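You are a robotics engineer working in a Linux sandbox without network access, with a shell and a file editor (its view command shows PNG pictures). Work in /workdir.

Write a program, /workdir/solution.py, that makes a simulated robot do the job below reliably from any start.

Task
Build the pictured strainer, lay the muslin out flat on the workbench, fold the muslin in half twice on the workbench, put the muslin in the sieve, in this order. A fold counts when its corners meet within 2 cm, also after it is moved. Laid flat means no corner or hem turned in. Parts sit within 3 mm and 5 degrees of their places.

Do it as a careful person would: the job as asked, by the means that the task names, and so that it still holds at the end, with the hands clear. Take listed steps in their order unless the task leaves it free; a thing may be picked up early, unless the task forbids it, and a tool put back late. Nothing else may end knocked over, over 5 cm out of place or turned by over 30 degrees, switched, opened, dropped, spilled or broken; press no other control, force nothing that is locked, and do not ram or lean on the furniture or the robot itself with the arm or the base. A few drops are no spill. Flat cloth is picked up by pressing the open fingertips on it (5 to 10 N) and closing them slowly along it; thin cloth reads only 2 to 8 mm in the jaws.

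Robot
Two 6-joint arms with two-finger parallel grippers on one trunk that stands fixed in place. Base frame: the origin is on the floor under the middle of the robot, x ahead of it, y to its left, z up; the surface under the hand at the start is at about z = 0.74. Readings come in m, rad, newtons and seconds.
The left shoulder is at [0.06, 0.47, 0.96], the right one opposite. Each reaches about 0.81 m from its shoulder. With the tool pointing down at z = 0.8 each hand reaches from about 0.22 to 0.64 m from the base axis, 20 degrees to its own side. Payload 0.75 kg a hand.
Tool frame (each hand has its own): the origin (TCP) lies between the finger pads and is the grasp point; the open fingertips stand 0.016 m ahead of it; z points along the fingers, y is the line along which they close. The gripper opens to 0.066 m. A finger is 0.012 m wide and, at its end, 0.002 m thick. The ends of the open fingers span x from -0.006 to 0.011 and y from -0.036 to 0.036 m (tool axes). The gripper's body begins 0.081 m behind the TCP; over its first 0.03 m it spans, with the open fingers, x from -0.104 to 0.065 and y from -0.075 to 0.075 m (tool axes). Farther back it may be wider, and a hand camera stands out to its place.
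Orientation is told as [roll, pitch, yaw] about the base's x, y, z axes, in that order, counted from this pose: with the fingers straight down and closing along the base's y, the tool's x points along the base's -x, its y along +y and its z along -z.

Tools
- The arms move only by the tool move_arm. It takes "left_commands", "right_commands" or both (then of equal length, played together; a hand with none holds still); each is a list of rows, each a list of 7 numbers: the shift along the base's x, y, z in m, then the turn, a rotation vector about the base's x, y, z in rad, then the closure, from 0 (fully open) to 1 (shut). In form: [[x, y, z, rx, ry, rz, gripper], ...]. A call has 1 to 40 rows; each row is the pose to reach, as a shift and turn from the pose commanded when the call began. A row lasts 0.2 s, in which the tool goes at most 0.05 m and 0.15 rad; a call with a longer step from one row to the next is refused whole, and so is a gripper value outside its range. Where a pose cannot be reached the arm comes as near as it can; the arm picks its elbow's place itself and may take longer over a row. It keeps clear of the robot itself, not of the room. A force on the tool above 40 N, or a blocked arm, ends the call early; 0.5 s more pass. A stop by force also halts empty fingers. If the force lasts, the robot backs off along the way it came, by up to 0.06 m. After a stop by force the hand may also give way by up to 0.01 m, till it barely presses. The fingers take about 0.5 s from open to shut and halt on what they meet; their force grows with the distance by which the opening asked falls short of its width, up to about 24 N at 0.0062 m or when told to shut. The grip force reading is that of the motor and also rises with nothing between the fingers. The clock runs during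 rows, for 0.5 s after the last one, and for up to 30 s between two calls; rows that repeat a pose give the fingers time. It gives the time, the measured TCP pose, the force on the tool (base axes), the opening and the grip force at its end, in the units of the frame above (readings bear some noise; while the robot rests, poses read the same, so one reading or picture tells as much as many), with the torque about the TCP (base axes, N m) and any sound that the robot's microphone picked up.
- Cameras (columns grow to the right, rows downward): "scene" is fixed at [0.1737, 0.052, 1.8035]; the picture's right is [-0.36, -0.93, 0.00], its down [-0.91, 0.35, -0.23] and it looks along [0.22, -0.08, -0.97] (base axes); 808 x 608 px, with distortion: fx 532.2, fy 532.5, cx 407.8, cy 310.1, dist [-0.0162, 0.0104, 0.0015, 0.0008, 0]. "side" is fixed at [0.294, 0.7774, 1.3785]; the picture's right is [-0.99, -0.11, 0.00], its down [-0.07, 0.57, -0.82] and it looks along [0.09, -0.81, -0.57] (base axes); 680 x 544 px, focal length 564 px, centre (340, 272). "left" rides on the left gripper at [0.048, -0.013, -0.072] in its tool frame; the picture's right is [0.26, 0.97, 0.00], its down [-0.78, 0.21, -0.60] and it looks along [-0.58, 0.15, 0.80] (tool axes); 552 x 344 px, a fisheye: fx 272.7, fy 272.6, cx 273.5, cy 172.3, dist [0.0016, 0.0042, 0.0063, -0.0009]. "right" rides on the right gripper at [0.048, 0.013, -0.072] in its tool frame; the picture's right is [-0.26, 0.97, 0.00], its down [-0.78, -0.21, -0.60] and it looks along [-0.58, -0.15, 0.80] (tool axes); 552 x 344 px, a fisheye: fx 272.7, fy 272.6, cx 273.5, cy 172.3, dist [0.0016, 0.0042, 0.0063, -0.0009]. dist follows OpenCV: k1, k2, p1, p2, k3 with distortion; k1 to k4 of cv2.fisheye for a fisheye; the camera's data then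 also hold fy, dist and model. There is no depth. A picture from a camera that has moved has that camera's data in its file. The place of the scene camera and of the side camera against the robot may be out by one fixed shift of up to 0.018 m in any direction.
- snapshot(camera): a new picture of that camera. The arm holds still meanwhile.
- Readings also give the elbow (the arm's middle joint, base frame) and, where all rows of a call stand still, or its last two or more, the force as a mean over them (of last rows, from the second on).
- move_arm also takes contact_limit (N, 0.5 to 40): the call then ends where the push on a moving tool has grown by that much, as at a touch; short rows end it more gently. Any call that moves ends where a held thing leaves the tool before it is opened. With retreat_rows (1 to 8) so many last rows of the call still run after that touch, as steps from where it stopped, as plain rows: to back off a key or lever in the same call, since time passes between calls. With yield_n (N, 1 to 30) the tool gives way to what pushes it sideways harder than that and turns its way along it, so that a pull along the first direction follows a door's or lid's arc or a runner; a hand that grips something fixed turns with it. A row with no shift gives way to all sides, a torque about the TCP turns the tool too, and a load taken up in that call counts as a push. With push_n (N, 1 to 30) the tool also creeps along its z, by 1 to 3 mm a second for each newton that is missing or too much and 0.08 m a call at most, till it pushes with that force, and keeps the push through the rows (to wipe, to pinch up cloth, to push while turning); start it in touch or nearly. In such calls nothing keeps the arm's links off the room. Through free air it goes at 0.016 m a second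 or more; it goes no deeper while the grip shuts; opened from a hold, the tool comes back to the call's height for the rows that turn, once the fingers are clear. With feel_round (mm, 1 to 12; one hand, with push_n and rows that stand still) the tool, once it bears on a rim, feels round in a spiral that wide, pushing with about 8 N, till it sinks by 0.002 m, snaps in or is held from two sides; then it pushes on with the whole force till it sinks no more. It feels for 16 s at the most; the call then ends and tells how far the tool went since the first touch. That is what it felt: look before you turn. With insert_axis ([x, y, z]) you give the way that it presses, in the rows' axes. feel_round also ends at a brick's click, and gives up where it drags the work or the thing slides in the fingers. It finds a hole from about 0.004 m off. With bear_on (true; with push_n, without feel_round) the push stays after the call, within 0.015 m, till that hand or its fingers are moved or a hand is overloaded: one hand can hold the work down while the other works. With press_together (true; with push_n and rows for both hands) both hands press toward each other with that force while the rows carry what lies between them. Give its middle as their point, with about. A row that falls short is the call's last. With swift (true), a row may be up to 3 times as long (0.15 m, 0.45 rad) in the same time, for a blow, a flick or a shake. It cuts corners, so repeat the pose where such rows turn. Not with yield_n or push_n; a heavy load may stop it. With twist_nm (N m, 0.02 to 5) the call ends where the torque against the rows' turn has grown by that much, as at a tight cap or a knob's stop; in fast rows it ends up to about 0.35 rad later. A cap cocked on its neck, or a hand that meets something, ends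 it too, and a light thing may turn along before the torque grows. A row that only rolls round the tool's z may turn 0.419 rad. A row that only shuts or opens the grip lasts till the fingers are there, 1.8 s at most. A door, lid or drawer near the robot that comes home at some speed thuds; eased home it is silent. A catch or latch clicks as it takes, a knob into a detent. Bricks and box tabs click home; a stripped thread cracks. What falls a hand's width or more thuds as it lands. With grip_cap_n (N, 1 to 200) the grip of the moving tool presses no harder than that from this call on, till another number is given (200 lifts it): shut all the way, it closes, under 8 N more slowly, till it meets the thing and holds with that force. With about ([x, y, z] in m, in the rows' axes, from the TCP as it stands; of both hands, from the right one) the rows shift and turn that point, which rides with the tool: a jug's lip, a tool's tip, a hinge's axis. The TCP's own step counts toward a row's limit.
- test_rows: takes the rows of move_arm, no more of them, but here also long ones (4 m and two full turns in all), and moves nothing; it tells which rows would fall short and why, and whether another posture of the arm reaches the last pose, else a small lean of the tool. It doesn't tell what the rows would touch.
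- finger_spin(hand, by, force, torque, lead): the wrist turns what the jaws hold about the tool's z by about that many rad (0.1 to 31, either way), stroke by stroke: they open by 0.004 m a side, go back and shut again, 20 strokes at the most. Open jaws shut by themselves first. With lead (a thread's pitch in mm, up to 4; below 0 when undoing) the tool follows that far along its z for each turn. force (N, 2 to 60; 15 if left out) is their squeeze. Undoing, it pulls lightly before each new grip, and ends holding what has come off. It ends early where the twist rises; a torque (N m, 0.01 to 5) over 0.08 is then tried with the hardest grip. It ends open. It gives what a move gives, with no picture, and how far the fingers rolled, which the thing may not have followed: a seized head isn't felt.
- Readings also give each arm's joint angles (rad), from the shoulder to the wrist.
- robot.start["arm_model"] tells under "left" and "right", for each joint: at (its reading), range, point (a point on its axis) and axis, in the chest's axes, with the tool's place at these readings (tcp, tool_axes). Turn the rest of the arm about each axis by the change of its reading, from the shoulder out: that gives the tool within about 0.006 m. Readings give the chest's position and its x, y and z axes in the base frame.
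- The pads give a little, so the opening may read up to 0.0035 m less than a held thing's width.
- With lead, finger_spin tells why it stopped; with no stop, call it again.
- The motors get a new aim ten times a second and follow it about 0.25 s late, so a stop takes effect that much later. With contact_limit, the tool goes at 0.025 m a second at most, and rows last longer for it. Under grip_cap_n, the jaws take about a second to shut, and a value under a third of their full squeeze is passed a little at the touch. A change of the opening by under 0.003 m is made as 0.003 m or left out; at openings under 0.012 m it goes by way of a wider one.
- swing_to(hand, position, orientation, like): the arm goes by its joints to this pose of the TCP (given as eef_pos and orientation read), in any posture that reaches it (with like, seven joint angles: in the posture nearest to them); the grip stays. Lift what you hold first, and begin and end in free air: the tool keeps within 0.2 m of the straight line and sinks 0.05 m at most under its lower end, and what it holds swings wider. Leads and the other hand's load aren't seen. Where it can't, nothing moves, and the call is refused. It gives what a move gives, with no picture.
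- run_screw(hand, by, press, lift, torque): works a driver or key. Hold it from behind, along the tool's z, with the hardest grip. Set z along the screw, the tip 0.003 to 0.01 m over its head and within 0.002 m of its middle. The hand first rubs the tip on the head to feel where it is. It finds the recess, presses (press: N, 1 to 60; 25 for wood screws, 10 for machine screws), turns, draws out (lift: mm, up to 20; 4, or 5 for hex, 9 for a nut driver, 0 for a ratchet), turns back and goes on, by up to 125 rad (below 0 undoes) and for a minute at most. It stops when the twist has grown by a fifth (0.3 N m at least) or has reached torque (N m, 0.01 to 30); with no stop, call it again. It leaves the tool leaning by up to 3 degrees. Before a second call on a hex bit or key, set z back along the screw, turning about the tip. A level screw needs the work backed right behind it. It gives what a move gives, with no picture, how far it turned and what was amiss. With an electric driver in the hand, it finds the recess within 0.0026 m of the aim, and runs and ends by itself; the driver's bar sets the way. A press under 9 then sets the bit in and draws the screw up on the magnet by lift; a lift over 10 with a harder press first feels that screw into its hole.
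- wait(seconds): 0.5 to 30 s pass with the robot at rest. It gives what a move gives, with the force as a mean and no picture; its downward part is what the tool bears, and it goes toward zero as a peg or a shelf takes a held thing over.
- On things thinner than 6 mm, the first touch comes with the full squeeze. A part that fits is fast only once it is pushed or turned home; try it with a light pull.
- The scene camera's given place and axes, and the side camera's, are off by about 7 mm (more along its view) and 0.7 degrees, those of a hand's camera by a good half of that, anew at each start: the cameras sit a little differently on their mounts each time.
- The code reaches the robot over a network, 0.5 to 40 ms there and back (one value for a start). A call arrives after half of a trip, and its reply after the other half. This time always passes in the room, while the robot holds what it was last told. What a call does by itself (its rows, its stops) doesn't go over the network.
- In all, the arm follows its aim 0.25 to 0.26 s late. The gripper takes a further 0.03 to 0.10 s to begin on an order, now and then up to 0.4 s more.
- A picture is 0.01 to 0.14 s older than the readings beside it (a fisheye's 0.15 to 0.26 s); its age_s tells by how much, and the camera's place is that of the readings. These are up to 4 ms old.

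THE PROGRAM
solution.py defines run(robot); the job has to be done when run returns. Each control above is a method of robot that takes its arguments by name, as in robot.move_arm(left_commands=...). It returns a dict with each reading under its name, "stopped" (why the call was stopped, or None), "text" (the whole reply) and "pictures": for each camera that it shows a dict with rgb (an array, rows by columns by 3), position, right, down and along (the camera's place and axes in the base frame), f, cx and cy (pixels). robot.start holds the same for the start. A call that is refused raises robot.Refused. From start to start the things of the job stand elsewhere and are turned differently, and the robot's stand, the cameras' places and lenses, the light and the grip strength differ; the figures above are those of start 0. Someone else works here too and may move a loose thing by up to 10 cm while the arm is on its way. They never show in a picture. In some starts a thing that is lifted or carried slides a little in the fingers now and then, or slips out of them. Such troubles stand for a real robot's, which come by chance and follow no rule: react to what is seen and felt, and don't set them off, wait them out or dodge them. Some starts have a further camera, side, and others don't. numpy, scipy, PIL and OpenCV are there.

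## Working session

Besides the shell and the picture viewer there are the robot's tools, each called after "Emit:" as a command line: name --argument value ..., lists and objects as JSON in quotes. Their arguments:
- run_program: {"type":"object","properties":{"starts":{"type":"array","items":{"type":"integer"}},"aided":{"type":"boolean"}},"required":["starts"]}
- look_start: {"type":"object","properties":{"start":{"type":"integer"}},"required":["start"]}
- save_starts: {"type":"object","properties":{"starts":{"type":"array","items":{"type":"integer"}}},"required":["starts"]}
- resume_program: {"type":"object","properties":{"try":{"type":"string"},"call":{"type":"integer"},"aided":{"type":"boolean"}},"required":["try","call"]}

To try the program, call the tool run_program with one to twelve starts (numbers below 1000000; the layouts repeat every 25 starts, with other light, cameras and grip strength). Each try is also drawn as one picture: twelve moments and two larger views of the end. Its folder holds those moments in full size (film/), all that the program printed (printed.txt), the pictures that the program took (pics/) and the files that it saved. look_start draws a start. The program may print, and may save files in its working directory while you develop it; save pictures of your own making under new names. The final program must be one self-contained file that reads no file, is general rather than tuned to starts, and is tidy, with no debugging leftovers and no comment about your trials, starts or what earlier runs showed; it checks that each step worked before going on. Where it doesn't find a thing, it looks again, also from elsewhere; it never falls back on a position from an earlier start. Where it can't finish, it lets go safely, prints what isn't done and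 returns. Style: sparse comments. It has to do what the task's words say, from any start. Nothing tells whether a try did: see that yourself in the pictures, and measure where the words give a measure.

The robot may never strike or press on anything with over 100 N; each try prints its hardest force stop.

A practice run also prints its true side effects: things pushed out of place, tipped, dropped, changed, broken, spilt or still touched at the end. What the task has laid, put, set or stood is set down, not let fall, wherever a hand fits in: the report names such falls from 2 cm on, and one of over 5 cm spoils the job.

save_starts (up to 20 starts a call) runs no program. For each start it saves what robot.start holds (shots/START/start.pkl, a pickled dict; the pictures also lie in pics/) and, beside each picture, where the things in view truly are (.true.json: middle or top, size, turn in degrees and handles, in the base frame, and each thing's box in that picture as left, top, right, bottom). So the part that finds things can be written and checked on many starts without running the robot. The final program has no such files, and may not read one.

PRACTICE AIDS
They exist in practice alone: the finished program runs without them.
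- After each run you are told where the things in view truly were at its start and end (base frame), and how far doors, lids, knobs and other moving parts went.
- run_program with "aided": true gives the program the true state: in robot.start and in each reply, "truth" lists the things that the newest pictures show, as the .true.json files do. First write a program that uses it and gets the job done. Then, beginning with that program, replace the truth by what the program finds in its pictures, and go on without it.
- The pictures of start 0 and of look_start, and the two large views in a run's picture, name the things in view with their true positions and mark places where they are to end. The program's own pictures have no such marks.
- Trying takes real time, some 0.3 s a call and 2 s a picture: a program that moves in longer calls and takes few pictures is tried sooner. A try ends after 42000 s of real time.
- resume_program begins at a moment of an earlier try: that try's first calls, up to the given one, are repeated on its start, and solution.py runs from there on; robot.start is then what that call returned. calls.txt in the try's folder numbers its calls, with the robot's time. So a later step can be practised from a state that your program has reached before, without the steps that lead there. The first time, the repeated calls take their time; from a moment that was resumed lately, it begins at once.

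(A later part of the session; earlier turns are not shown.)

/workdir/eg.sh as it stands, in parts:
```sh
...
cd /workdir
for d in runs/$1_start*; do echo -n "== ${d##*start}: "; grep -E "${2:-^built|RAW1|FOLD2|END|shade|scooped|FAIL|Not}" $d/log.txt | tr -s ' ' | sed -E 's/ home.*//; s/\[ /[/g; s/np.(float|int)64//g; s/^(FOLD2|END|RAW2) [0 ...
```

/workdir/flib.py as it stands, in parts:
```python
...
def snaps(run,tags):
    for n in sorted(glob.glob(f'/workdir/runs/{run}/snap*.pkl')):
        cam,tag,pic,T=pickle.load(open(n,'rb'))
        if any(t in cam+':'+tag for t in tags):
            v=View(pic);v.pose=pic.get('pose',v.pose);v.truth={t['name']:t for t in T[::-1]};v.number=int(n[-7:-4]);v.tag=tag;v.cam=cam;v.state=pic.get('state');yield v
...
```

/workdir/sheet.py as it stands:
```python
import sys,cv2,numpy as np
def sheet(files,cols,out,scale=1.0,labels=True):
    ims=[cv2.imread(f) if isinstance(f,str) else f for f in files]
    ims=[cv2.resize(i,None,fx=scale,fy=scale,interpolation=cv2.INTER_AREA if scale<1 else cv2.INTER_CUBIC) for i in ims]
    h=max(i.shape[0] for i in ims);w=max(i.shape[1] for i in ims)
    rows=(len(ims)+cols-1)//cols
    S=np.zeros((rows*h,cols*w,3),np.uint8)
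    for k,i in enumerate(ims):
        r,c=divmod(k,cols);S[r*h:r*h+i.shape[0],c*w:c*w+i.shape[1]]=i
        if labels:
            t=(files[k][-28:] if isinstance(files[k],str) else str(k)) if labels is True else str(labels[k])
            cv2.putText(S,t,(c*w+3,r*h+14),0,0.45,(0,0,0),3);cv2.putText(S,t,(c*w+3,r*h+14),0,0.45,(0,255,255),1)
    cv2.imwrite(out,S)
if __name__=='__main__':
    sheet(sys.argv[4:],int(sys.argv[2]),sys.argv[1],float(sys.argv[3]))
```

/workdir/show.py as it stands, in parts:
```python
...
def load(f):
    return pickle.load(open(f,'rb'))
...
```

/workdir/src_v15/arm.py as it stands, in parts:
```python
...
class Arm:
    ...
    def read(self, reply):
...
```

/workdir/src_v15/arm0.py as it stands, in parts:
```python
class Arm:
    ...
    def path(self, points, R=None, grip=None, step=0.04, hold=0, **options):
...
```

View /workdir/v/a.png

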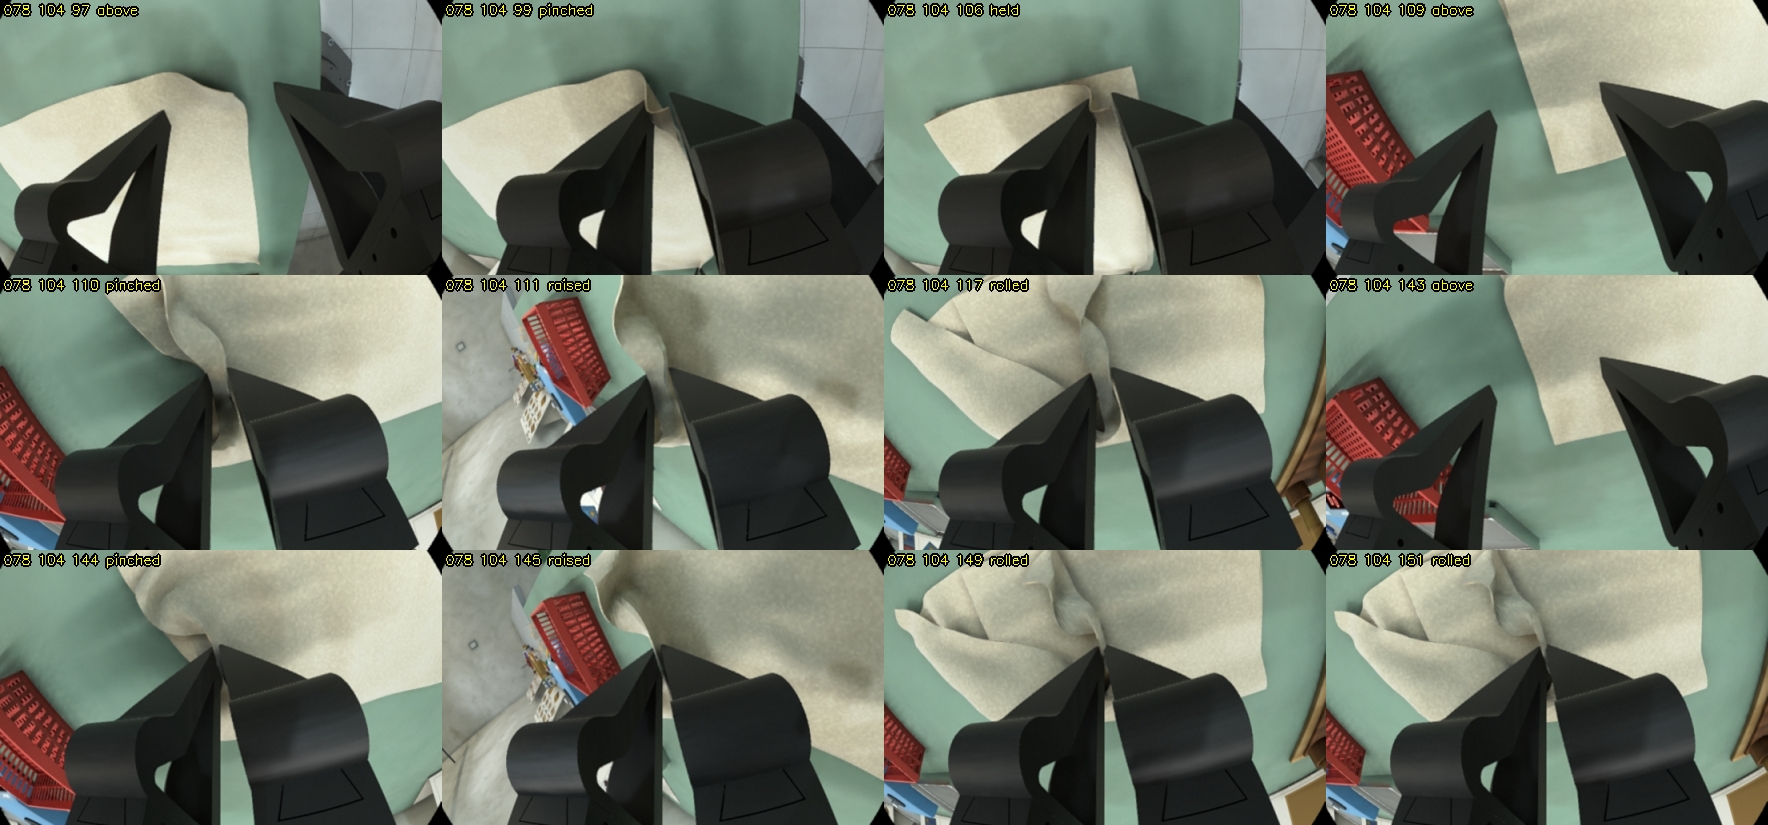

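```bash
cd /workdir && for d in runs/07[6-8]_start*; do grep -E "^RAW1|pinch B|rolled|^RAW2|^COMB|^FOLD2" $d/log.txt | tr -s ' ' | sed -E 's/\[ /[/g; s/^(FOLD2|COMB|RAW2).*gap ([0-9]+) [0-9]+/\1 \2/; s/ # [0-9]+//; s/RAW1.* R /R/; s/ z \[.*//; s/ t[0-9]+ s-?[0-9]+//; s/rolled .* tilt [-0-9.]+//; s/pinch //' | tr '\n' ';' | grep B | sed "s/^/${d##*start}: /"; done | cut -c1-200
```

```text
27: R[10 7]; B0 r1.9;  [-19 -61 21] [-88 -76 3];RAW2 109;FOLD2 106;
28: R[-20 23]; B0 r2.0;  [-41 37 35] [-18 -3 44];RAW2 49;FOLD2 37;
30: R[9 0]; B0 r2.2;  [-41 5 58] [-50 -13 55];RAW2 18;FOLD2 17;
33: R[-3 17]; B0 r2.8;  [-79 -24 28] [-62 -39 8];RAW2 18;FOLD2 18;
36: R[11 12]; B0 r8.3;  [-51 18 30] [-54 -2 45];RAW2 18;FOLD2 9;
39: R[14 10]; B0 r2.8;  [-54 -18 38] [-51 -31 10];RAW2 13;FOLD2 5;
44: R[-1 9]; B0 r1.7; B1 r2.2;  [-21 29 9] [-45 9 34];RAW2 59;FOLD2 62;
50: R[10 7]; B0 r1.8;  [-37 -9 39] [-38 -151 1];RAW2 143;COMB 140;FOLD2 74;
51: R[-21 27]; B0 r2.8;  [-69 33 3] [-37 33 39];RAW2 39;COMB 29;FOLD2 27;
52: R[3 2]; B0 r3.0;  [-61 -17 41] [-44 -23 39];RAW2 12;COMB 10;FOLD2 6;
54: R[0 13]; B0 r3.2;  [-39 -2 44] [-29 -32 23];RAW2 43;COMB 37;FOLD2 28;
56: R[-4 8]; B0 r1.5; B1 r1.9;  [-48 33 51] [-38 -14 37];RAW2 35;COMB 35;FOLD2 36;
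57: R[7 14]; B0 r2.0;  [-30 17 13] [-57 17 55];RAW2 41;COMB 33;FOLD2 24;
59: R[16 -10]; B0 r2.2;  [-37 38 30] [-29 26 30];RAW2 54;COMB 40;FOLD2 38;
60: R[2 10]; B0 r2.2;  [-51 -19 38] [-35 -53 14];RAW2 43;COMB 11;FOLD2 9;
62: R[-6 1]; B0 r3.1;  [-70 -10 36] [-55 -20 29];RAW2 11;COMB 10;FOLD2 7;
66: R[0 48]; B0 r2.2;  [-54 16 17] [-26 -21 44];RAW2 47;COMB 48;FOLD2 45;
100: R[1 11]; B0 r3.1;  [-60 -5 53] [-46 -22 28];RAW2 23;COMB 14;FOLD2 13;
101: R[-10 15]; B0 r2.3;  [-5 11 20] [-49 -22 29];RAW2 51;COMB 58;FOLD2 59;
103: R[5 0]; B0 r2.0;  [-43 37 25] [-68 22 31];RAW2 16;COMB 14;FOLD2 15;
104: R[-4 6]; B0 r9.2;  [-56 14 29] [-77 -121 5];R[12 7]; B0 r1.9;  [-46 -14 38] [-84 -123 14];
106: R[-7 2]; B0 r4.9;  [-65 -8 43] [-48 -28 19];RAW2 16;COMB 16;FOLD2 16;
109: R[3 -3]; B0 r3.0;  [-58 -15 40] [-44 -26 38];RAW2 19;COMB 14;FOLD2 9;
113: R[23 14]; B0 r2.2;  [-45 30 16] [-59 -13 38];RAW2 26;COMB 27;FOLD2 3;
115: R[6 4]; B0 r2.2;  [-47 0 56] [-38 4 59];RAW2 10;COMB 3;FOLD2 4;
116: R[1 2]; B0 r8.1;  [-62 4 30] [-54 -167 16]; B1 r2.4;  [-53 -24 39] [-49 -25 29];RAW2 32;COMB 22;
119: R[6 8];R[-8 15]; B0 r2.9;  [-61 -24 44] [-41 -37 18];RAW2 15;COMB 11;FOLD2 8;
120: R[2 10];R[4 12]; B0 r3.1;  [-52 -16 50] [-49 -31 28];RAW2 13;COMB 17;FOLD2 18;
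122: R[8 4]; B0 r2.0;  [-50 -4 50] [-42 -42 34];RAW2 60;COMB 13;FOLD2 17;
```

```bash
cd /workdir && cat flib.py; cat > t92.py <<'E'
from flib import *
import re
rows=[]
for r in sorted(glob.glob('/workdir/runs/07[78]_*')):
    for m in re.finditer(r'pinch B(\d) r([\d.]+).*# (\d+)',open(r+'/log.txt').read()):
        rows.append((float(m[2]),r,int(m[3]),m[1]))
ims=[];lab=[]
for w,r,n,k in sorted(rows):
    cam,tag,pic,T=pickle.load(open(f'{r}/snap{n+int(sys.argv[1]):03d}.pkl','rb'))
    im=pic['rgb'][:190,150:390,::-1].astype(float);g=cv2.GaussianBlur(im,(0,0),.7);im=np.uint8(np.clip(g+1.0*(g-cv2.GaussianBlur(g,(0,0),8)),0,255))
    ims.append(im.copy());lab.append(f'{r.split("start")[1]} B{k} {w}')
sheet(ims,7,'/workdir/v/a.png',1.15,lab)
E
python3 t92.py 0
```

```text
# offline Folder from a run's built.pkl
import sys,os,pickle,glob,json,numpy as np
P=print
from sheet import sheet
_src=open('/workdir/mock.py').read()
exec(open('/workdir/solution.py').read().replace('def run(robot)','def run_(robot)'))
exec(_src[_src.index('class Mock'):_src.index('robot=Mock()')])
print=P
def folder(run):
    global n;n=int(run.split("start")[1])%25
    job=Job(Mock());load_state(job,f'/workdir/runs/{run}/built.pkl');f=Folder(job);f.G=job.stand@inv(true_stand());return f
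def snaps(run,tags):
    for n in sorted(glob.glob(f'/workdir/runs/{run}/snap*.pkl')):
        cam,tag,pic,T=pickle.load(open(n,'rb'))
        if any(t in cam+':'+tag for t in tags):
            v=View(pic);v.pose=pic.get('pose',v.pose);v.truth={t['name']:t for t in T[::-1]};v.number=int(n[-7:-4]);v.tag=tag;v.cam=cam;v.state=pic.get('state');yield v
def tc(f,v):
    m=np.array(v.truth['muslin']['own_corners']);c=apply(f.G,m);c[:,2]=m[:,2];return c
def sync(f,v):
    s=v.truth.get('drip stand') or v.truth.get('sieve')
    if s and 'centre' in s: f.job.stand=f.G@level([*s['centre'][:2],np.radians(s['yaw']+90)],BOARD)
```

View /workdir/v/a.png

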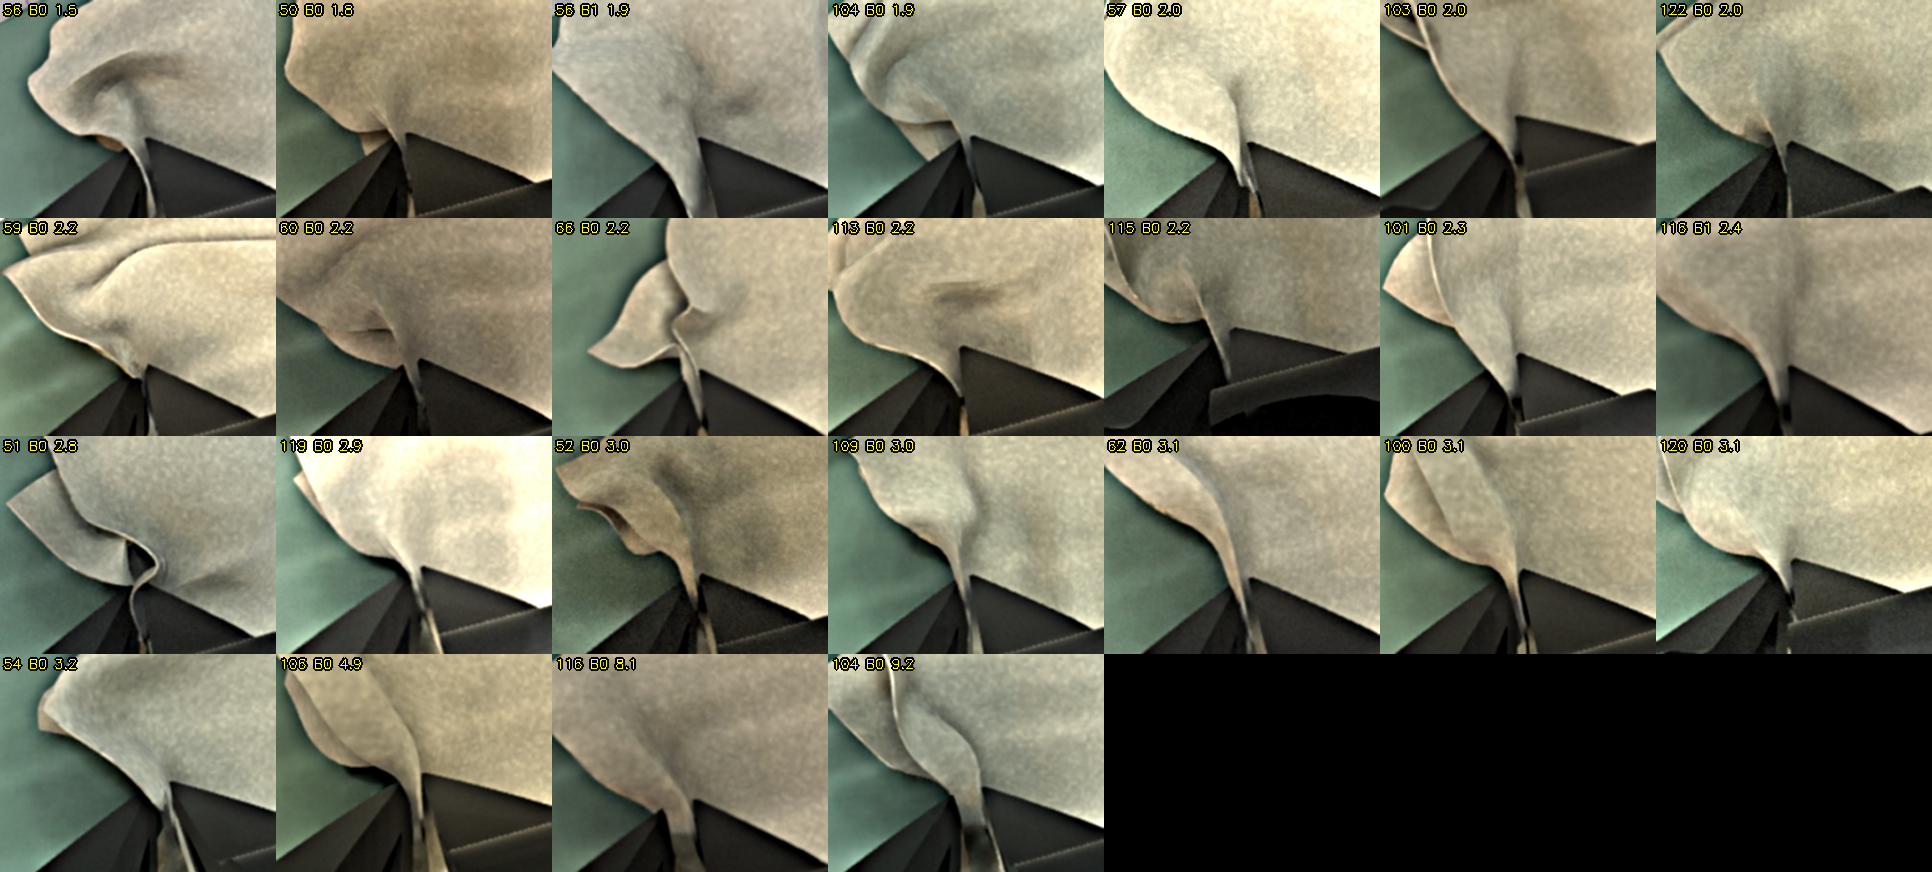

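```bash
cd /workdir && cat > t92.py <<'E'
from flib import *
import re
rows=[]
for r in sorted(glob.glob('/workdir/runs/'+sys.argv[3]+'_*')):
    L=open(r+'/log.txt').read()
    for m in re.finditer(r'pinch B(\d) r([\d.]+) t(\d+).*# (\d+)\n  raised',L):
        g=re.search(r'(RAW2.*gap (\d+)(?:.|\n)*?(?:FOLD2.*gap (\d+)|DONE)|pinch B|FAIL)',L[m.end():])
        vs=[v for v in snaps(os.path.basename(r),['right:'+sys.argv[1]]) if int(m[4])<v.number<int(m[4])+16]
        if len(vs)>int(sys.argv[2]): rows.append((int(g[3] or g[2] or 999),g[2],r,m[2],m[3],vs[int(sys.argv[2])]))
ims=[];lab=[]
for gap,raw,r,w,t,v in sorted(rows,key=lambda x:x[0]):
    im=v.rgb[:170,130:410,::-1].astype(float);g=cv2.GaussianBlur(im,(0,0),.7);im=np.uint8(np.clip(g+1.0*(g-cv2.GaussianBlur(g,(0,0),8)),0,255))
    ims.append(im.copy());lab.append(f'{r.split("start")[1]} w{w} t{t} {raw}>{gap}')
sheet(ims,6,'/workdir/v/a.png',1.1,lab)
E
python3 t92.py raised 1 '07[78]'
```

```text
(no output)
```

View /workdir/v/a.png

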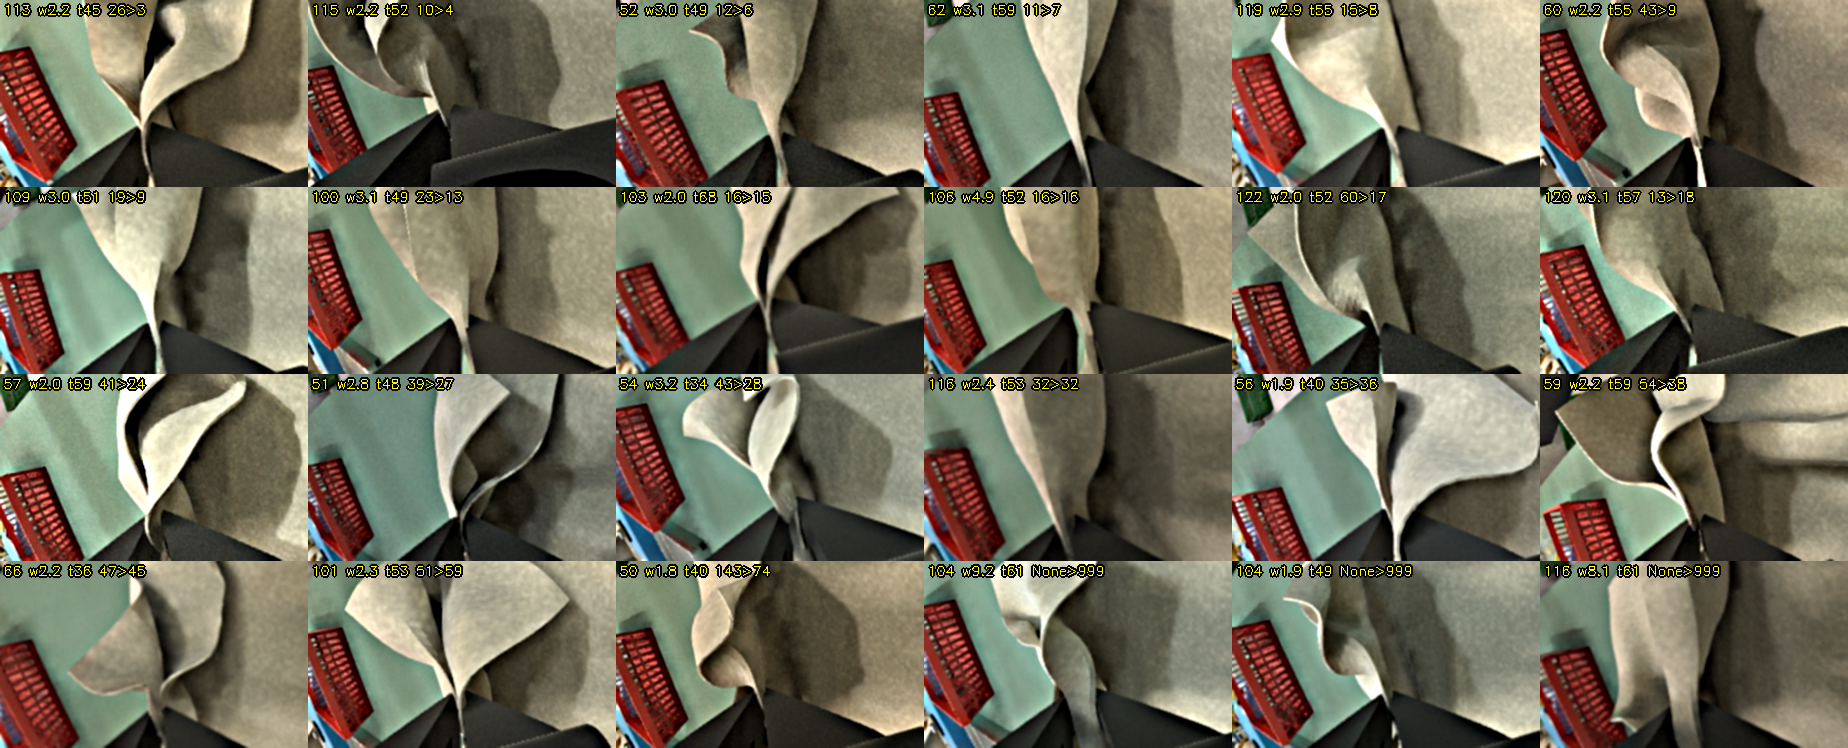

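```bash
cd /workdir && grep -H "^BOTH_LAYERS" src_v*/fold.py src/fold_roll.py| cut -c1-190; grep -H "Pinch(" src/exp*.py | cut -c1-220 | tail -14; ls runs | cut -c1-3 | uniq -c | tr '\n' ' '
```

```text
src_v14/fold.py:BOTH_LAYERS = [Pinch(-0.004, depth, 0.0003, 12.0, least=0.0017) for depth in (0.034, 0.042)]
src_v15/fold.py:BOTH_LAYERS = [Pinch(-0.004, depth, 0.0003, 12.0, least=0.0017) for depth in (0.034, 0.042)]
src_v6/fold.py:BOTH_LAYERS = [Pinch(-0.004, depth, 0.0025, 9.0, False) for depth in (0.021, 0.026)]
src_v7/fold.py:BOTH_LAYERS = [Pinch(-0.004, depth, 0.0025, 9.0, 1.0) for depth in (0.021, 0.026)]
src_v8/fold.py:BOTH_LAYERS = [Pinch(-0.004, depth, 0.0025, 9.0, 1.0) for depth in (0.021, 0.026)]
src_v9/fold.py:BOTH_LAYERS = [Pinch(-0.004, depth, 0.0003, 12.0) for depth in (0.034, 0.042)]
src/fold_roll.py:BOTH_LAYERS = [Pinch(-0.005, depth, 0.001, 10.0, 0.0) for depth in (0.036, 0.042)]
src/exp27.py:DESIGNS=dict(D1=[Pinch(-0.005,0.035,0.001,9.0)],D2=[Pinch(-0.005,0.05,0.001,9.0)],D3=[Pinch(0.004,0.034,0.0,7.0),Pinch(0.003,0.034,0.0006,9.0)],
src/exp27.py:             D4=[Pinch(-0.006,0.04,0.0008,10.0,1.0)],D5=[Pinch(-0.005,0.028,0.001,18.0)],D6=[Pinch(-0.005,0.024,0.001,18.0,1.0)])
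src/exp27.py:    f.stroke(grasps,Pinch(how.inner-how.gap,how.inner,0,6.0,how.share),np.linspace(0,how.gap,9),0.04)
src/exp27.py:DESIGNS.update(E1=[Pinch(-0.005,0.024,0.001,9.0)],E2=[Pinch(-0.005,0.024,0.0005,10.0,1.0)],E3=[Pinch(-0.005,0.03,0.001,12.0)],E4=[Pinch(-0.005,0.024,0.0007,12.0,0.5)],E5=[Pinch(-0.005,0.018,0.001,10.0)])
```

```bash
cd /workdir && for d in runs/078_start*; do grep -E -B8 "^RAW1|^FOLD2|^END" $d/log.txt | grep -E "held l|^RAW1|^FOLD2|^END" | tr -s ' ' | sed -E 's/\[ /[/g; s/^(FOLD2|END) [0-9]+ \[[^]]*\]/\1/; s/ # [0-9]+//; s/RAW1 [0-9]+//; s/(FOLD2|END)(.*) z .*/\1\2/' | tr '\n' ';' | sed "s/^/${d##*start}: /; s/; held/\n     held/g"; echo; done | cut -c1-220; grep -B12 -E "held l" runs/078_*/log.txt | grep "pinch H" | sed -E 's/runs.078_start//; s/.log.txt. //' | cut -c1-60
```

```text
100:  held l [-37 6 -7] [-3 7 -7] r [-13 -10 -11] [-1 -8 10]; L [23 -3] R [1 11] z [1 2 19 1];FOLD2 [10 8] [4 9] [6 2];END [10 6] [4 8] [4 3];
101:  held l [-16 16 -14] [-13 24 -4] r [-15 -16 -10] [-1 -7 17]; L [-7 7] R [-10 15] z [1 5 8 1];FOLD2 [-5 5] [51 22] [3 5];END [1 5] [56 -20] [6 0];
103:  held l [-13 13 -10] [1 10 0] r [-27 -13 -10] [-2 -14 5]; L [-1 -3] R [5 0] z [1 6 13 1];FOLD2 [-1 0] [-2 8] [2 -6];END [3 1] [7 8] [1 -6];
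104:  held l [-19 8 -4] [4 3 9] r [-10 -14 -11] [1 -6 13]; L [10 -1] R [-4 6] z [1 8 8 1]
     held l [-13 14 -16] [3 14 5] r [-26 -9 -12] [0 -2 -1]; L [-8 -4] R [12 7] z [1 10 2 1];
106:  held l [-18 9 -14] [3 9 -8] r [-8 -11 -12] [7 -11 10]; L [15 -3] R [-7 2] z [1 2 2 1];FOLD2 [14 6] [1 1] [3 -2];END [18 -3] [3 1] [1 -7];
109:  held l [-19 19 -14] [2 -10 11] r [-15 -8 -12] [-4 -3 2]; L [10 -17] R [3 -3] z [1 21 8 1];FOLD2 [3 -1] [4 8] [9 4];END [0 1] [2 5] [3 2];
113:  held l [-16 20 -7] [-1 22 5] r [-31 -20 -11] [-2 -8 -10]; L [-5 -9] R [23 14] z [4 11 2 1];FOLD2 [3 -1] [3 1] [2 -2];END [2 0] [2 -2] [1 -2];
115:  held l [-19 12 -12] [-5 14 -6] r [-17 -9 -10] [2 -7 -1]; L [13 -1] R [6 4] z [1 2 2 1];FOLD2 [0 2] [-4 1] [-1 -1];END [3 -1] [-1 -1] [-2 -6];
116:  held l [2 16 -1] [-30 11 10] r [-14 -13 -11] [2 -16 7]; L [23 5] R [1 2] z [13 4 4 1];
119:  held l [-6 8 -13] [5 7 7] r [-22 -14 -12] [5 -4 1]; L [-12 2] R [6 8] z [1 10 2 1]
     held l [-14 5 -10] [4 14 4] r [-14 -14 -11] [5 6 18]; L [-3 4] R [-8 15] z [1 7 15 2];FOLD2 [-4 -3] [-4 -4] [3 -7];END [-19 13] [-19 12] [-17 5];
120:  held l [-21 0 3] [-1 17 12] r [-21 -16 -11] [-1 -7 10]; L [-6 -2] R [2 10] z [10 31 17 1]
     held l [-17 4 3] [0 11 10] r [-18 -15 -12] [1 6 17]; L [8 6] R [4 12] z [9 7 15 1];FOLD2 [6 15] [0 5] [0 -2];END [22 6] [2 1] [-3 -3];
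122:  held l [-14 10 -10] [4 14 4] r [-15 -11 -11] [8 -10 1]; L [-9 -3] R [8 4] z [1 14 2 1];FOLD2 [-6 -4] [-12 8] [-9 -9];
100 pinch H0 l1.6 t10 s-5 r1.8 t13 s5 # 99
101 pinch H0 l2.1 t28 s18 r8.6 t19 s5 # 116
103 pinch H0 l2.0 t10 s7 r2.0 t15 s5 # 102
104 pinch H0 l1.9 t9 s-5 r9.7 t14 s5 # 99
104 pinch H0 l1.9 t16 s-5 r1.9 t3 s5 # 133
106 pinch H0 l1.8 t12 s7 r1.6 t17 s5 # 108
109 pinch H0 l1.9 t16 s-11 r0.0 t25 s34 # 102
109 pinch H1 r1.6 t9 s34 # 104
113 pinch H0 l1.9 t23 s-5 r1.9 t13 s5 # 113
115 pinch H0 l1.9 t11 s7 r7.0 t9 s5 # 82
115 pinch H0 l0.0 t40 s-5 r1.9 t7 s5 # 89
115 pinch H1 l1.5 t16 s16 # 91
116 pinch H0 l2.2 t16 s-5 r1.9 t18 s5 # 128
119 pinch H0 l1.3 t5 s-108 r2.0 t14 s5 # 90
119 pinch H0 l1.8 t12 s-5 r2.0 t6 s5 # 97
119 pinch H0 l1.8 t14 s-5 r1.6 t18 s5 # 121
120 pinch H0 l1.7 t19 s-5 r0.0 t30 s5 # 102
120 pinch H1 r1.7 t13 s5 # 104
120 pinch H0 l1.7 t15 s-5 r1.7 t19 s5 # 128
122 pinch H0 l2.2 t15 s-5 r1.7 t13 s5 # 94
```

```bash
cd /workdir && grep -H STOP runs/07[678]_*/log.txt | grep -v "held thing" | sed -E 's/runs.//; s/.log.txt. +//; s/_start/ /' | cut -c1-130; grep -B3 -A3 "STOP" runs/078_start109/log.txt | cut -c1-120; sed -n 95,308p src/arm.py
```

```text
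076 30STOP 223.2 stroke<pinch<take<take_edge< in row 9 (left hand): the force on the tool 
077 54STOP 595.7 scoop<pick_up<work<_run_code in row 5 (left hand): the force on the tool 
077 54STOP 597.0 scoop<pick_up<work<_run_code in row 4 (left hand): the force on the tool 
078 109STOP 412.6 stroke<pinch<take<take_edge< in row 6 (right hand): the force on the tool
078 116STOP 296.2 release<put_down<flatten<wor in row 4 (left hand): the force on the tool 
state 382 0.98 19/22z16 4/9z1 8/4z13 3/10z1 at [-20 -25] # 97
  wipe
state 395 0.98 13/14z16 4/9z1 8/4z13 3/10z1 at [-20 -26] # 98
   STOP 407.2 stroke<pinch<take<take_edge< in row 2 (right hand): the held thing left t
  pinch H0 l1.9 t16 s-11 r0.0 t25 s34 # 102
   STOP 412.6 stroke<pinch<take<take_edge< in row 6 (right hand): the force on the tool
  pinch H1 r1.6 t9 s34 # 104
   SHORT 421.1 lead<draw<drape<lay_half<fir right row 4: the arm would meet the 
  half [0 1] lead [-20 -11] w -1 off [4 1 7 4] # 105
    @property
    def pose(self):
        return self.fk(self.q + self.errors)

    @property
    def p(self):
        return self.pose[:3, 3]

    @property
    def tip(self):
        return apply(self.pose, [0, 0, TIP])

    def sag(self, q):
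        """How far the command must lead the joints against gravity."""
        joints, T = self.chain(q)
        out = np.hypot(*(np.vstack([joints, T[:3, 3]]) - self.shoulder)[:, :2].T)
        hand = 0.65 * out[2] + 0.35 * out[3]
        return -np.array([0, 0.032 * out[1] + 0.013 * out[2] + 0.04 * hand, 0.006 * out[2] + 0.018 * hand - 0.024 * out[1], 0, 0, 0])

    def strain(self, q, force):
        """How far the command must lead the joints for the hand to push with a force."""
        torque = np.array([(self.fk(q + d) - self.fk(q))[:3, 3] @ force for d in np.eye(6) * 1e-6]) / 1e-6
        return torque / STIFFNESS

    def guess_aim(self, stuck, beyond=0.0):
        """After a stop or a row that fell short, the commanded pose can only be guessed from the joints."""
        C = self.fk(self.q + self.sag(self.q) + self.bias + stuck * self.stiction * self.drag)
        self.aim, self.synced = shifted(C, beyond * unit(C[:3, 3] - self.shoulder) - C[:3, :3] @ PAD), False

    def commands(self, poses, forces=None):
        """What to command so that the hand passes through these poses; also the joints' last goals and directions."""
        q, drag, out = self.q, np.zeros(6), []
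        lead = self.ik(shifted(self.aim, self.aim[:3, :3] @ PAD), q) - q - self.sag(q) - self.bias
        lead = np.clip(lead, -self.stiction, self.stiction)
        for k, T in enumerate(poses):
            goal = self.ik(T, q + self.errors) - self.errors
            ahead = goal if forces is None else self.ik(shifted(T, 0.002 * unit(forces[k] - 1e-6 * UP)), q + self.errors) - self.errors
            drag, q = np.where(np.abs(ahead - q) > 0.001, np.sign(ahead - q), drag), np.where(np.abs(goal - q) > 0.001, goal, q)
            c = q + self.sag(q) + self.bias + np.where(drag == 0, lead, self.stiction * drag)
            C = self.fk(c if forces is None else c + self.strain(q, forces[k]))
            out.append(shifted(C, -C[:3, :3] @ PAD))
        return out, q, drag

    def row(self, T, grip):
        return np.r_[(T - self.aim)[:3, 3], rotvec(T[:3, :3] @ self.aim[:3, :3].T), grip].tolist()

    def learn(self, start, goal, drag, gain):
        """Updates the friction model from where the joints came to rest in free air."""
        miss = gain * np.clip(goal - self.q, -0.6 * STICTION - 0.002, 0.6 * STICTION + 0.002) * (drag != 0)
        turned = (drag * self.drag < 0) * np.where(np.abs(goal - start) < 0.06, 0.5, 0.3)
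        self.stiction = np.clip(self.stiction + turned * drag * miss, 0.4 * STICTION, 1.7 * STICTION)
        self.bias = np.clip(self.bias + (1 - turned) * miss, -0.01 - STICTION, 0.01 + STICTION)

    def bearing(self, p):
        return heading(np.asarray(p)[:2] - self.shoulder[:2])

    def hold(self, tip, yaw=None, lean=0.0, most=1.3):
        """Pose with the fingertips at a point and the closing line level, leaning out no more than the reach needs."""
        yaw = self.bearing(tip) if yaw is None else yaw
        out = 1.0 if abs(wrap(yaw - self.bearing(tip))) <= np.pi / 2 else -1.0
        for a in np.arange(lean, max(most, lean) + 0.001, 0.03):
            R = spin(2, yaw) @ spin(1, -out * a) @ DOWN
            T = frame(R, tip - TIP * R[:, 2])
            if self.reaches(T):
                break
        return T

    def body(self, q):
        """Balls that cover the arm and hand: middles and radii."""
        joints, T = self.chain(q)
        t = np.linspace(0, 1, 7)[:, None]
        hand = [[0, 0, 0], [0, 0, -0.05], [0, 0, -0.1], [0, 0, -0.15], [-0.08, 0, -0.1], [0.05, 0, -0.085],
                [0, 0.055, -0.1], [0, -0.055, -0.1]]
        balls = np.vstack([joints[0] + t * (joints[1] - joints[0]), joints[1] + t * (joints[2] - joints[1]), apply(T, hand)])
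        return balls, np.array([0.06] * 7 + [0.045] * 7 + [0.02, 0.04, 0.055, 0.05, 0.04, 0.025, 0.03, 0.03])

    def hides(self, eye, points, q=None):
        """Which points the arm hides from an eye."""
        balls, radii = self.body(self.q + self.errors if q is None else q)
        ray = np.asarray(points) - eye
        t = np.clip((balls - eye) @ ray.T / np.sum(ray * ray, -1), 0, 1)
        return np.any(norm(eye + t[..., None] * ray - balls[:, None]) < radii[:, None], 0)


class Rig:
    """Moves the arms and takes pictures."""

    def __init__(self, robot):
        self.robot = robot
        self.left, self.right = self.arms = Arm('left', robot.start), Arm('right', robot.start)
        self.scene_pose, self.halted = None, False

    def other(self, arm):
        return self.left if arm is self.right else self.right

    def take(self, reply):
        for arm in self.arms:
            arm.read(reply)
        return reply

    def play(self, plans, grips=None, forces=None, gain=0.8, **options):
        """Plays one pose a row for each arm in plans; grips and forces give its closures and pushes by row."""
        grips, forces = grips or {}, forces or {}
        aims = {arm: arm.commands(poses, forces.get(arm)) for arm, poses in plans.items()}
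        starts = {arm: arm.q for arm in plans}
        reply = self.send({arm: list(zip(aims[arm][0], grips.get(arm, [arm.grip] * len(plans[arm])))) for arm in plans}, **options)
        for arm, (_, goal, drag) in aims.items():
            free = gain and arm not in forces and not self.halted
            if free and arm.synced:
                arm.learn(starts[arm], goal, drag, gain)
            arm.drag = np.where(drag == 0, arm.drag, drag)
            if free and not arm.synced and np.all(drag[:3] != 0):
                arm.guess_aim(1.0)
        return reply

    def send(self, rows, dogged=False, swift=False):
        """Commands rows of pose and closure. It goes on after a row that falls short, and when dogged after a stop too."""
        done, count, stops, overreach = 0, len(next(iter(rows.values()))), 0, 0.0
        while done < count:
            part, owners = {arm: [(arm.aim, arm.grip)] for arm in rows}, []
            for i in range(done, count):
                steps = [apart(part[arm][-1][0], rows[arm][i][0]) for arm in rows]
                n = int(np.ceil(max(max(d / 0.049, w / 0.147, 1e-3) for d, w in steps) / (3 if swift else 1)))
                if len(owners) + n > 40:
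                    break
                for arm, way in part.items():
                    way += [(between(way[-1][0], rows[arm][i][0], j / n), rows[arm][i][1]) for j in range(1, n + 1)]
                owners += [i] * n
            commands = {arm.name + '_commands': [arm.row(*row) for row in way[1:]] for arm, way in part.items()}
            reply = self.take(self.robot.move_arm(**commands, **({'swift': True} if swift else {})))
            short = [arm for arm in rows if arm.name + ' hand out of reach' in reply['text']]
            self.halted = bool(reply['stopped'] or short)
            row = self.halted and re.search(r'row (\d+)', reply['stopped'] or reply['text'].split('out of reach')[1])
            last = min(int(row[1]), len(owners)) if row else len(owners)
            for arm, way in part.items():
                arm.aim, arm.grip = way[last]
                if reply['stopped'] or arm in short:
                    arm.guess_aim(0.0 if reply['stopped'] else 0.5, overreach)
            done, stops = owners[last - 1] + 1, stops + bool(reply['stopped'])
            overreach = min(overreach + 0.004 * ('is stretched' in reply['text']), 0.012)
            if stops > 8 * dogged:
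                break
        return reply

    def allows(self, arm, poses):
        """Whether the robot would follow these poses, which it doesn't where it comes too near itself."""
        rows = [arm.row(T, arm.grip) for T in arm.commands(poses)[0]]
        return 'would fall short' not in self.robot.test_rows(**{arm.name + '_commands': rows})['text']

    def swing(self, arm, T):
        """Goes to a pose by an absolute command, so that the commanded pose is known again."""
        aim = arm.commands([T])[0][0]
        q = arm.ik(T) * [-arm.side, 1, 1, -arm.side, 1, -arm.side]
        angles = Rotation.from_matrix(aim[:3, :3] @ DOWN).as_euler('xyz')
        self.take(self.robot.swing_to(hand=arm.name, position=aim[:3, 3].tolist(), orientation=angles.tolist(),
                                      like=np.insert(q, 2, 0.0).tolist()))
        arm.aim, arm.synced = aim, True

    def press(self, goals, newtons, rows=3):
        """Pushes straight down with hands that bear on something at about these poses."""
        forces = -UP * np.linspace(0, newtons, rows + 1)[1:, None]
        return self.play({arm: [T] * rows for arm, T in goals.items()}, forces={arm: forces for arm in goals})

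    def move(self, paths, step=0.04, grip=None, rest=0, **options):
        """Leads each arm in paths through its poses; the arms pass them together and ease into the last."""
        paths = {arm: [arm.pose, *poses] for arm, poses in paths.items()}
        count = len(next(iter(paths.values())))
        spans = [max(max(d / step, w / max(0.125, 3 * step - 0.02), 1e-6) for d, w in (apart(*p[i:i + 2]) for p in paths.values()))
                 for i in range(count - 1)]
        marks = np.r_[0, np.cumsum(spans)]
        ease = [e for e in (0.5, 0.12) if e < 0.7 * marks[-1] and e * step > 0.002]
        top = marks[-1] - (ease[0] if ease else 0)
        times = [*np.linspace(0, top, int(np.ceil(top)) + 1)[1:], *(marks[-1] - np.array([*ease[1:], 0] if ease else []))]
        times += [marks[-1]] * rest
        index = np.clip(np.searchsorted(marks, times) - 1, 0, count - 2)
        plans = {arm: [between(p[i], p[i + 1], (t - marks[i]) / spans[i]) for i, t in zip(index, times)]
                 for arm, p in paths.items()}
        return self.play(plans, None if grip is None else {arm: [grip] * len(times) for arm in plans}, **options)

    def go(self, arm, *poses, **options):
        return self.move({arm: poses}, **options)

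    def ease_down(self, arm, goal):
        """Comes down to a pose so that every joint arrives turning as it would on the further way down."""
        q = arm.ik(goal, arm.q)
        turn = arm.ik(shifted(goal, -0.012 * UP), q) - q
        turn += np.where(turn < -1e-4, -0.007, 0.007)
        return self.play({arm: [arm.fk(q - turn * t) for t in (1, 1, 1, 0.8, 0.6, 0.4, 0.25, 0.13, 0.05, 0)]}, gain=0.55)

    def settle(self, goals, within=0.001, tries=3):
        """Corrects what is left between the hands and their goals."""
        for _ in range(tries):
            off = {arm: [T] for arm, T in goals.items() if apart(arm.pose, T)[0] > within or apart(arm.pose, T)[1] > 12 * within}
            if not off:
                break
            self.move(off)

    def jaws(self, widths, rows=1, **options):
        """Opens or shuts hands to these widths, evenly over so many rows."""
        ramps = {arm: np.linspace(arm.grip, np.clip(1 - w / GAPE, 0, 1), rows + 1)[1:] for arm, w in widths.items()}
        return self.send({arm: [(arm.aim, g) for g in ramp] for arm, ramp in ramps.items()}, **options)

    def wait(self, seconds):
        return self.take(self.robot.wait(seconds=seconds))

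    def look(self, arm=None):
        """A picture from a hand's camera or the scene camera, with the camera's calibrated pose."""
        name = arm.name if arm else 'scene'
        view = View(self.robot.snapshot(camera=name)['pictures'][name])
        if arm:
            view.pose = arm.pose @ arm.mount
        elif self.scene_pose is not None:
            view.pose = self.scene_pose
        return view
```

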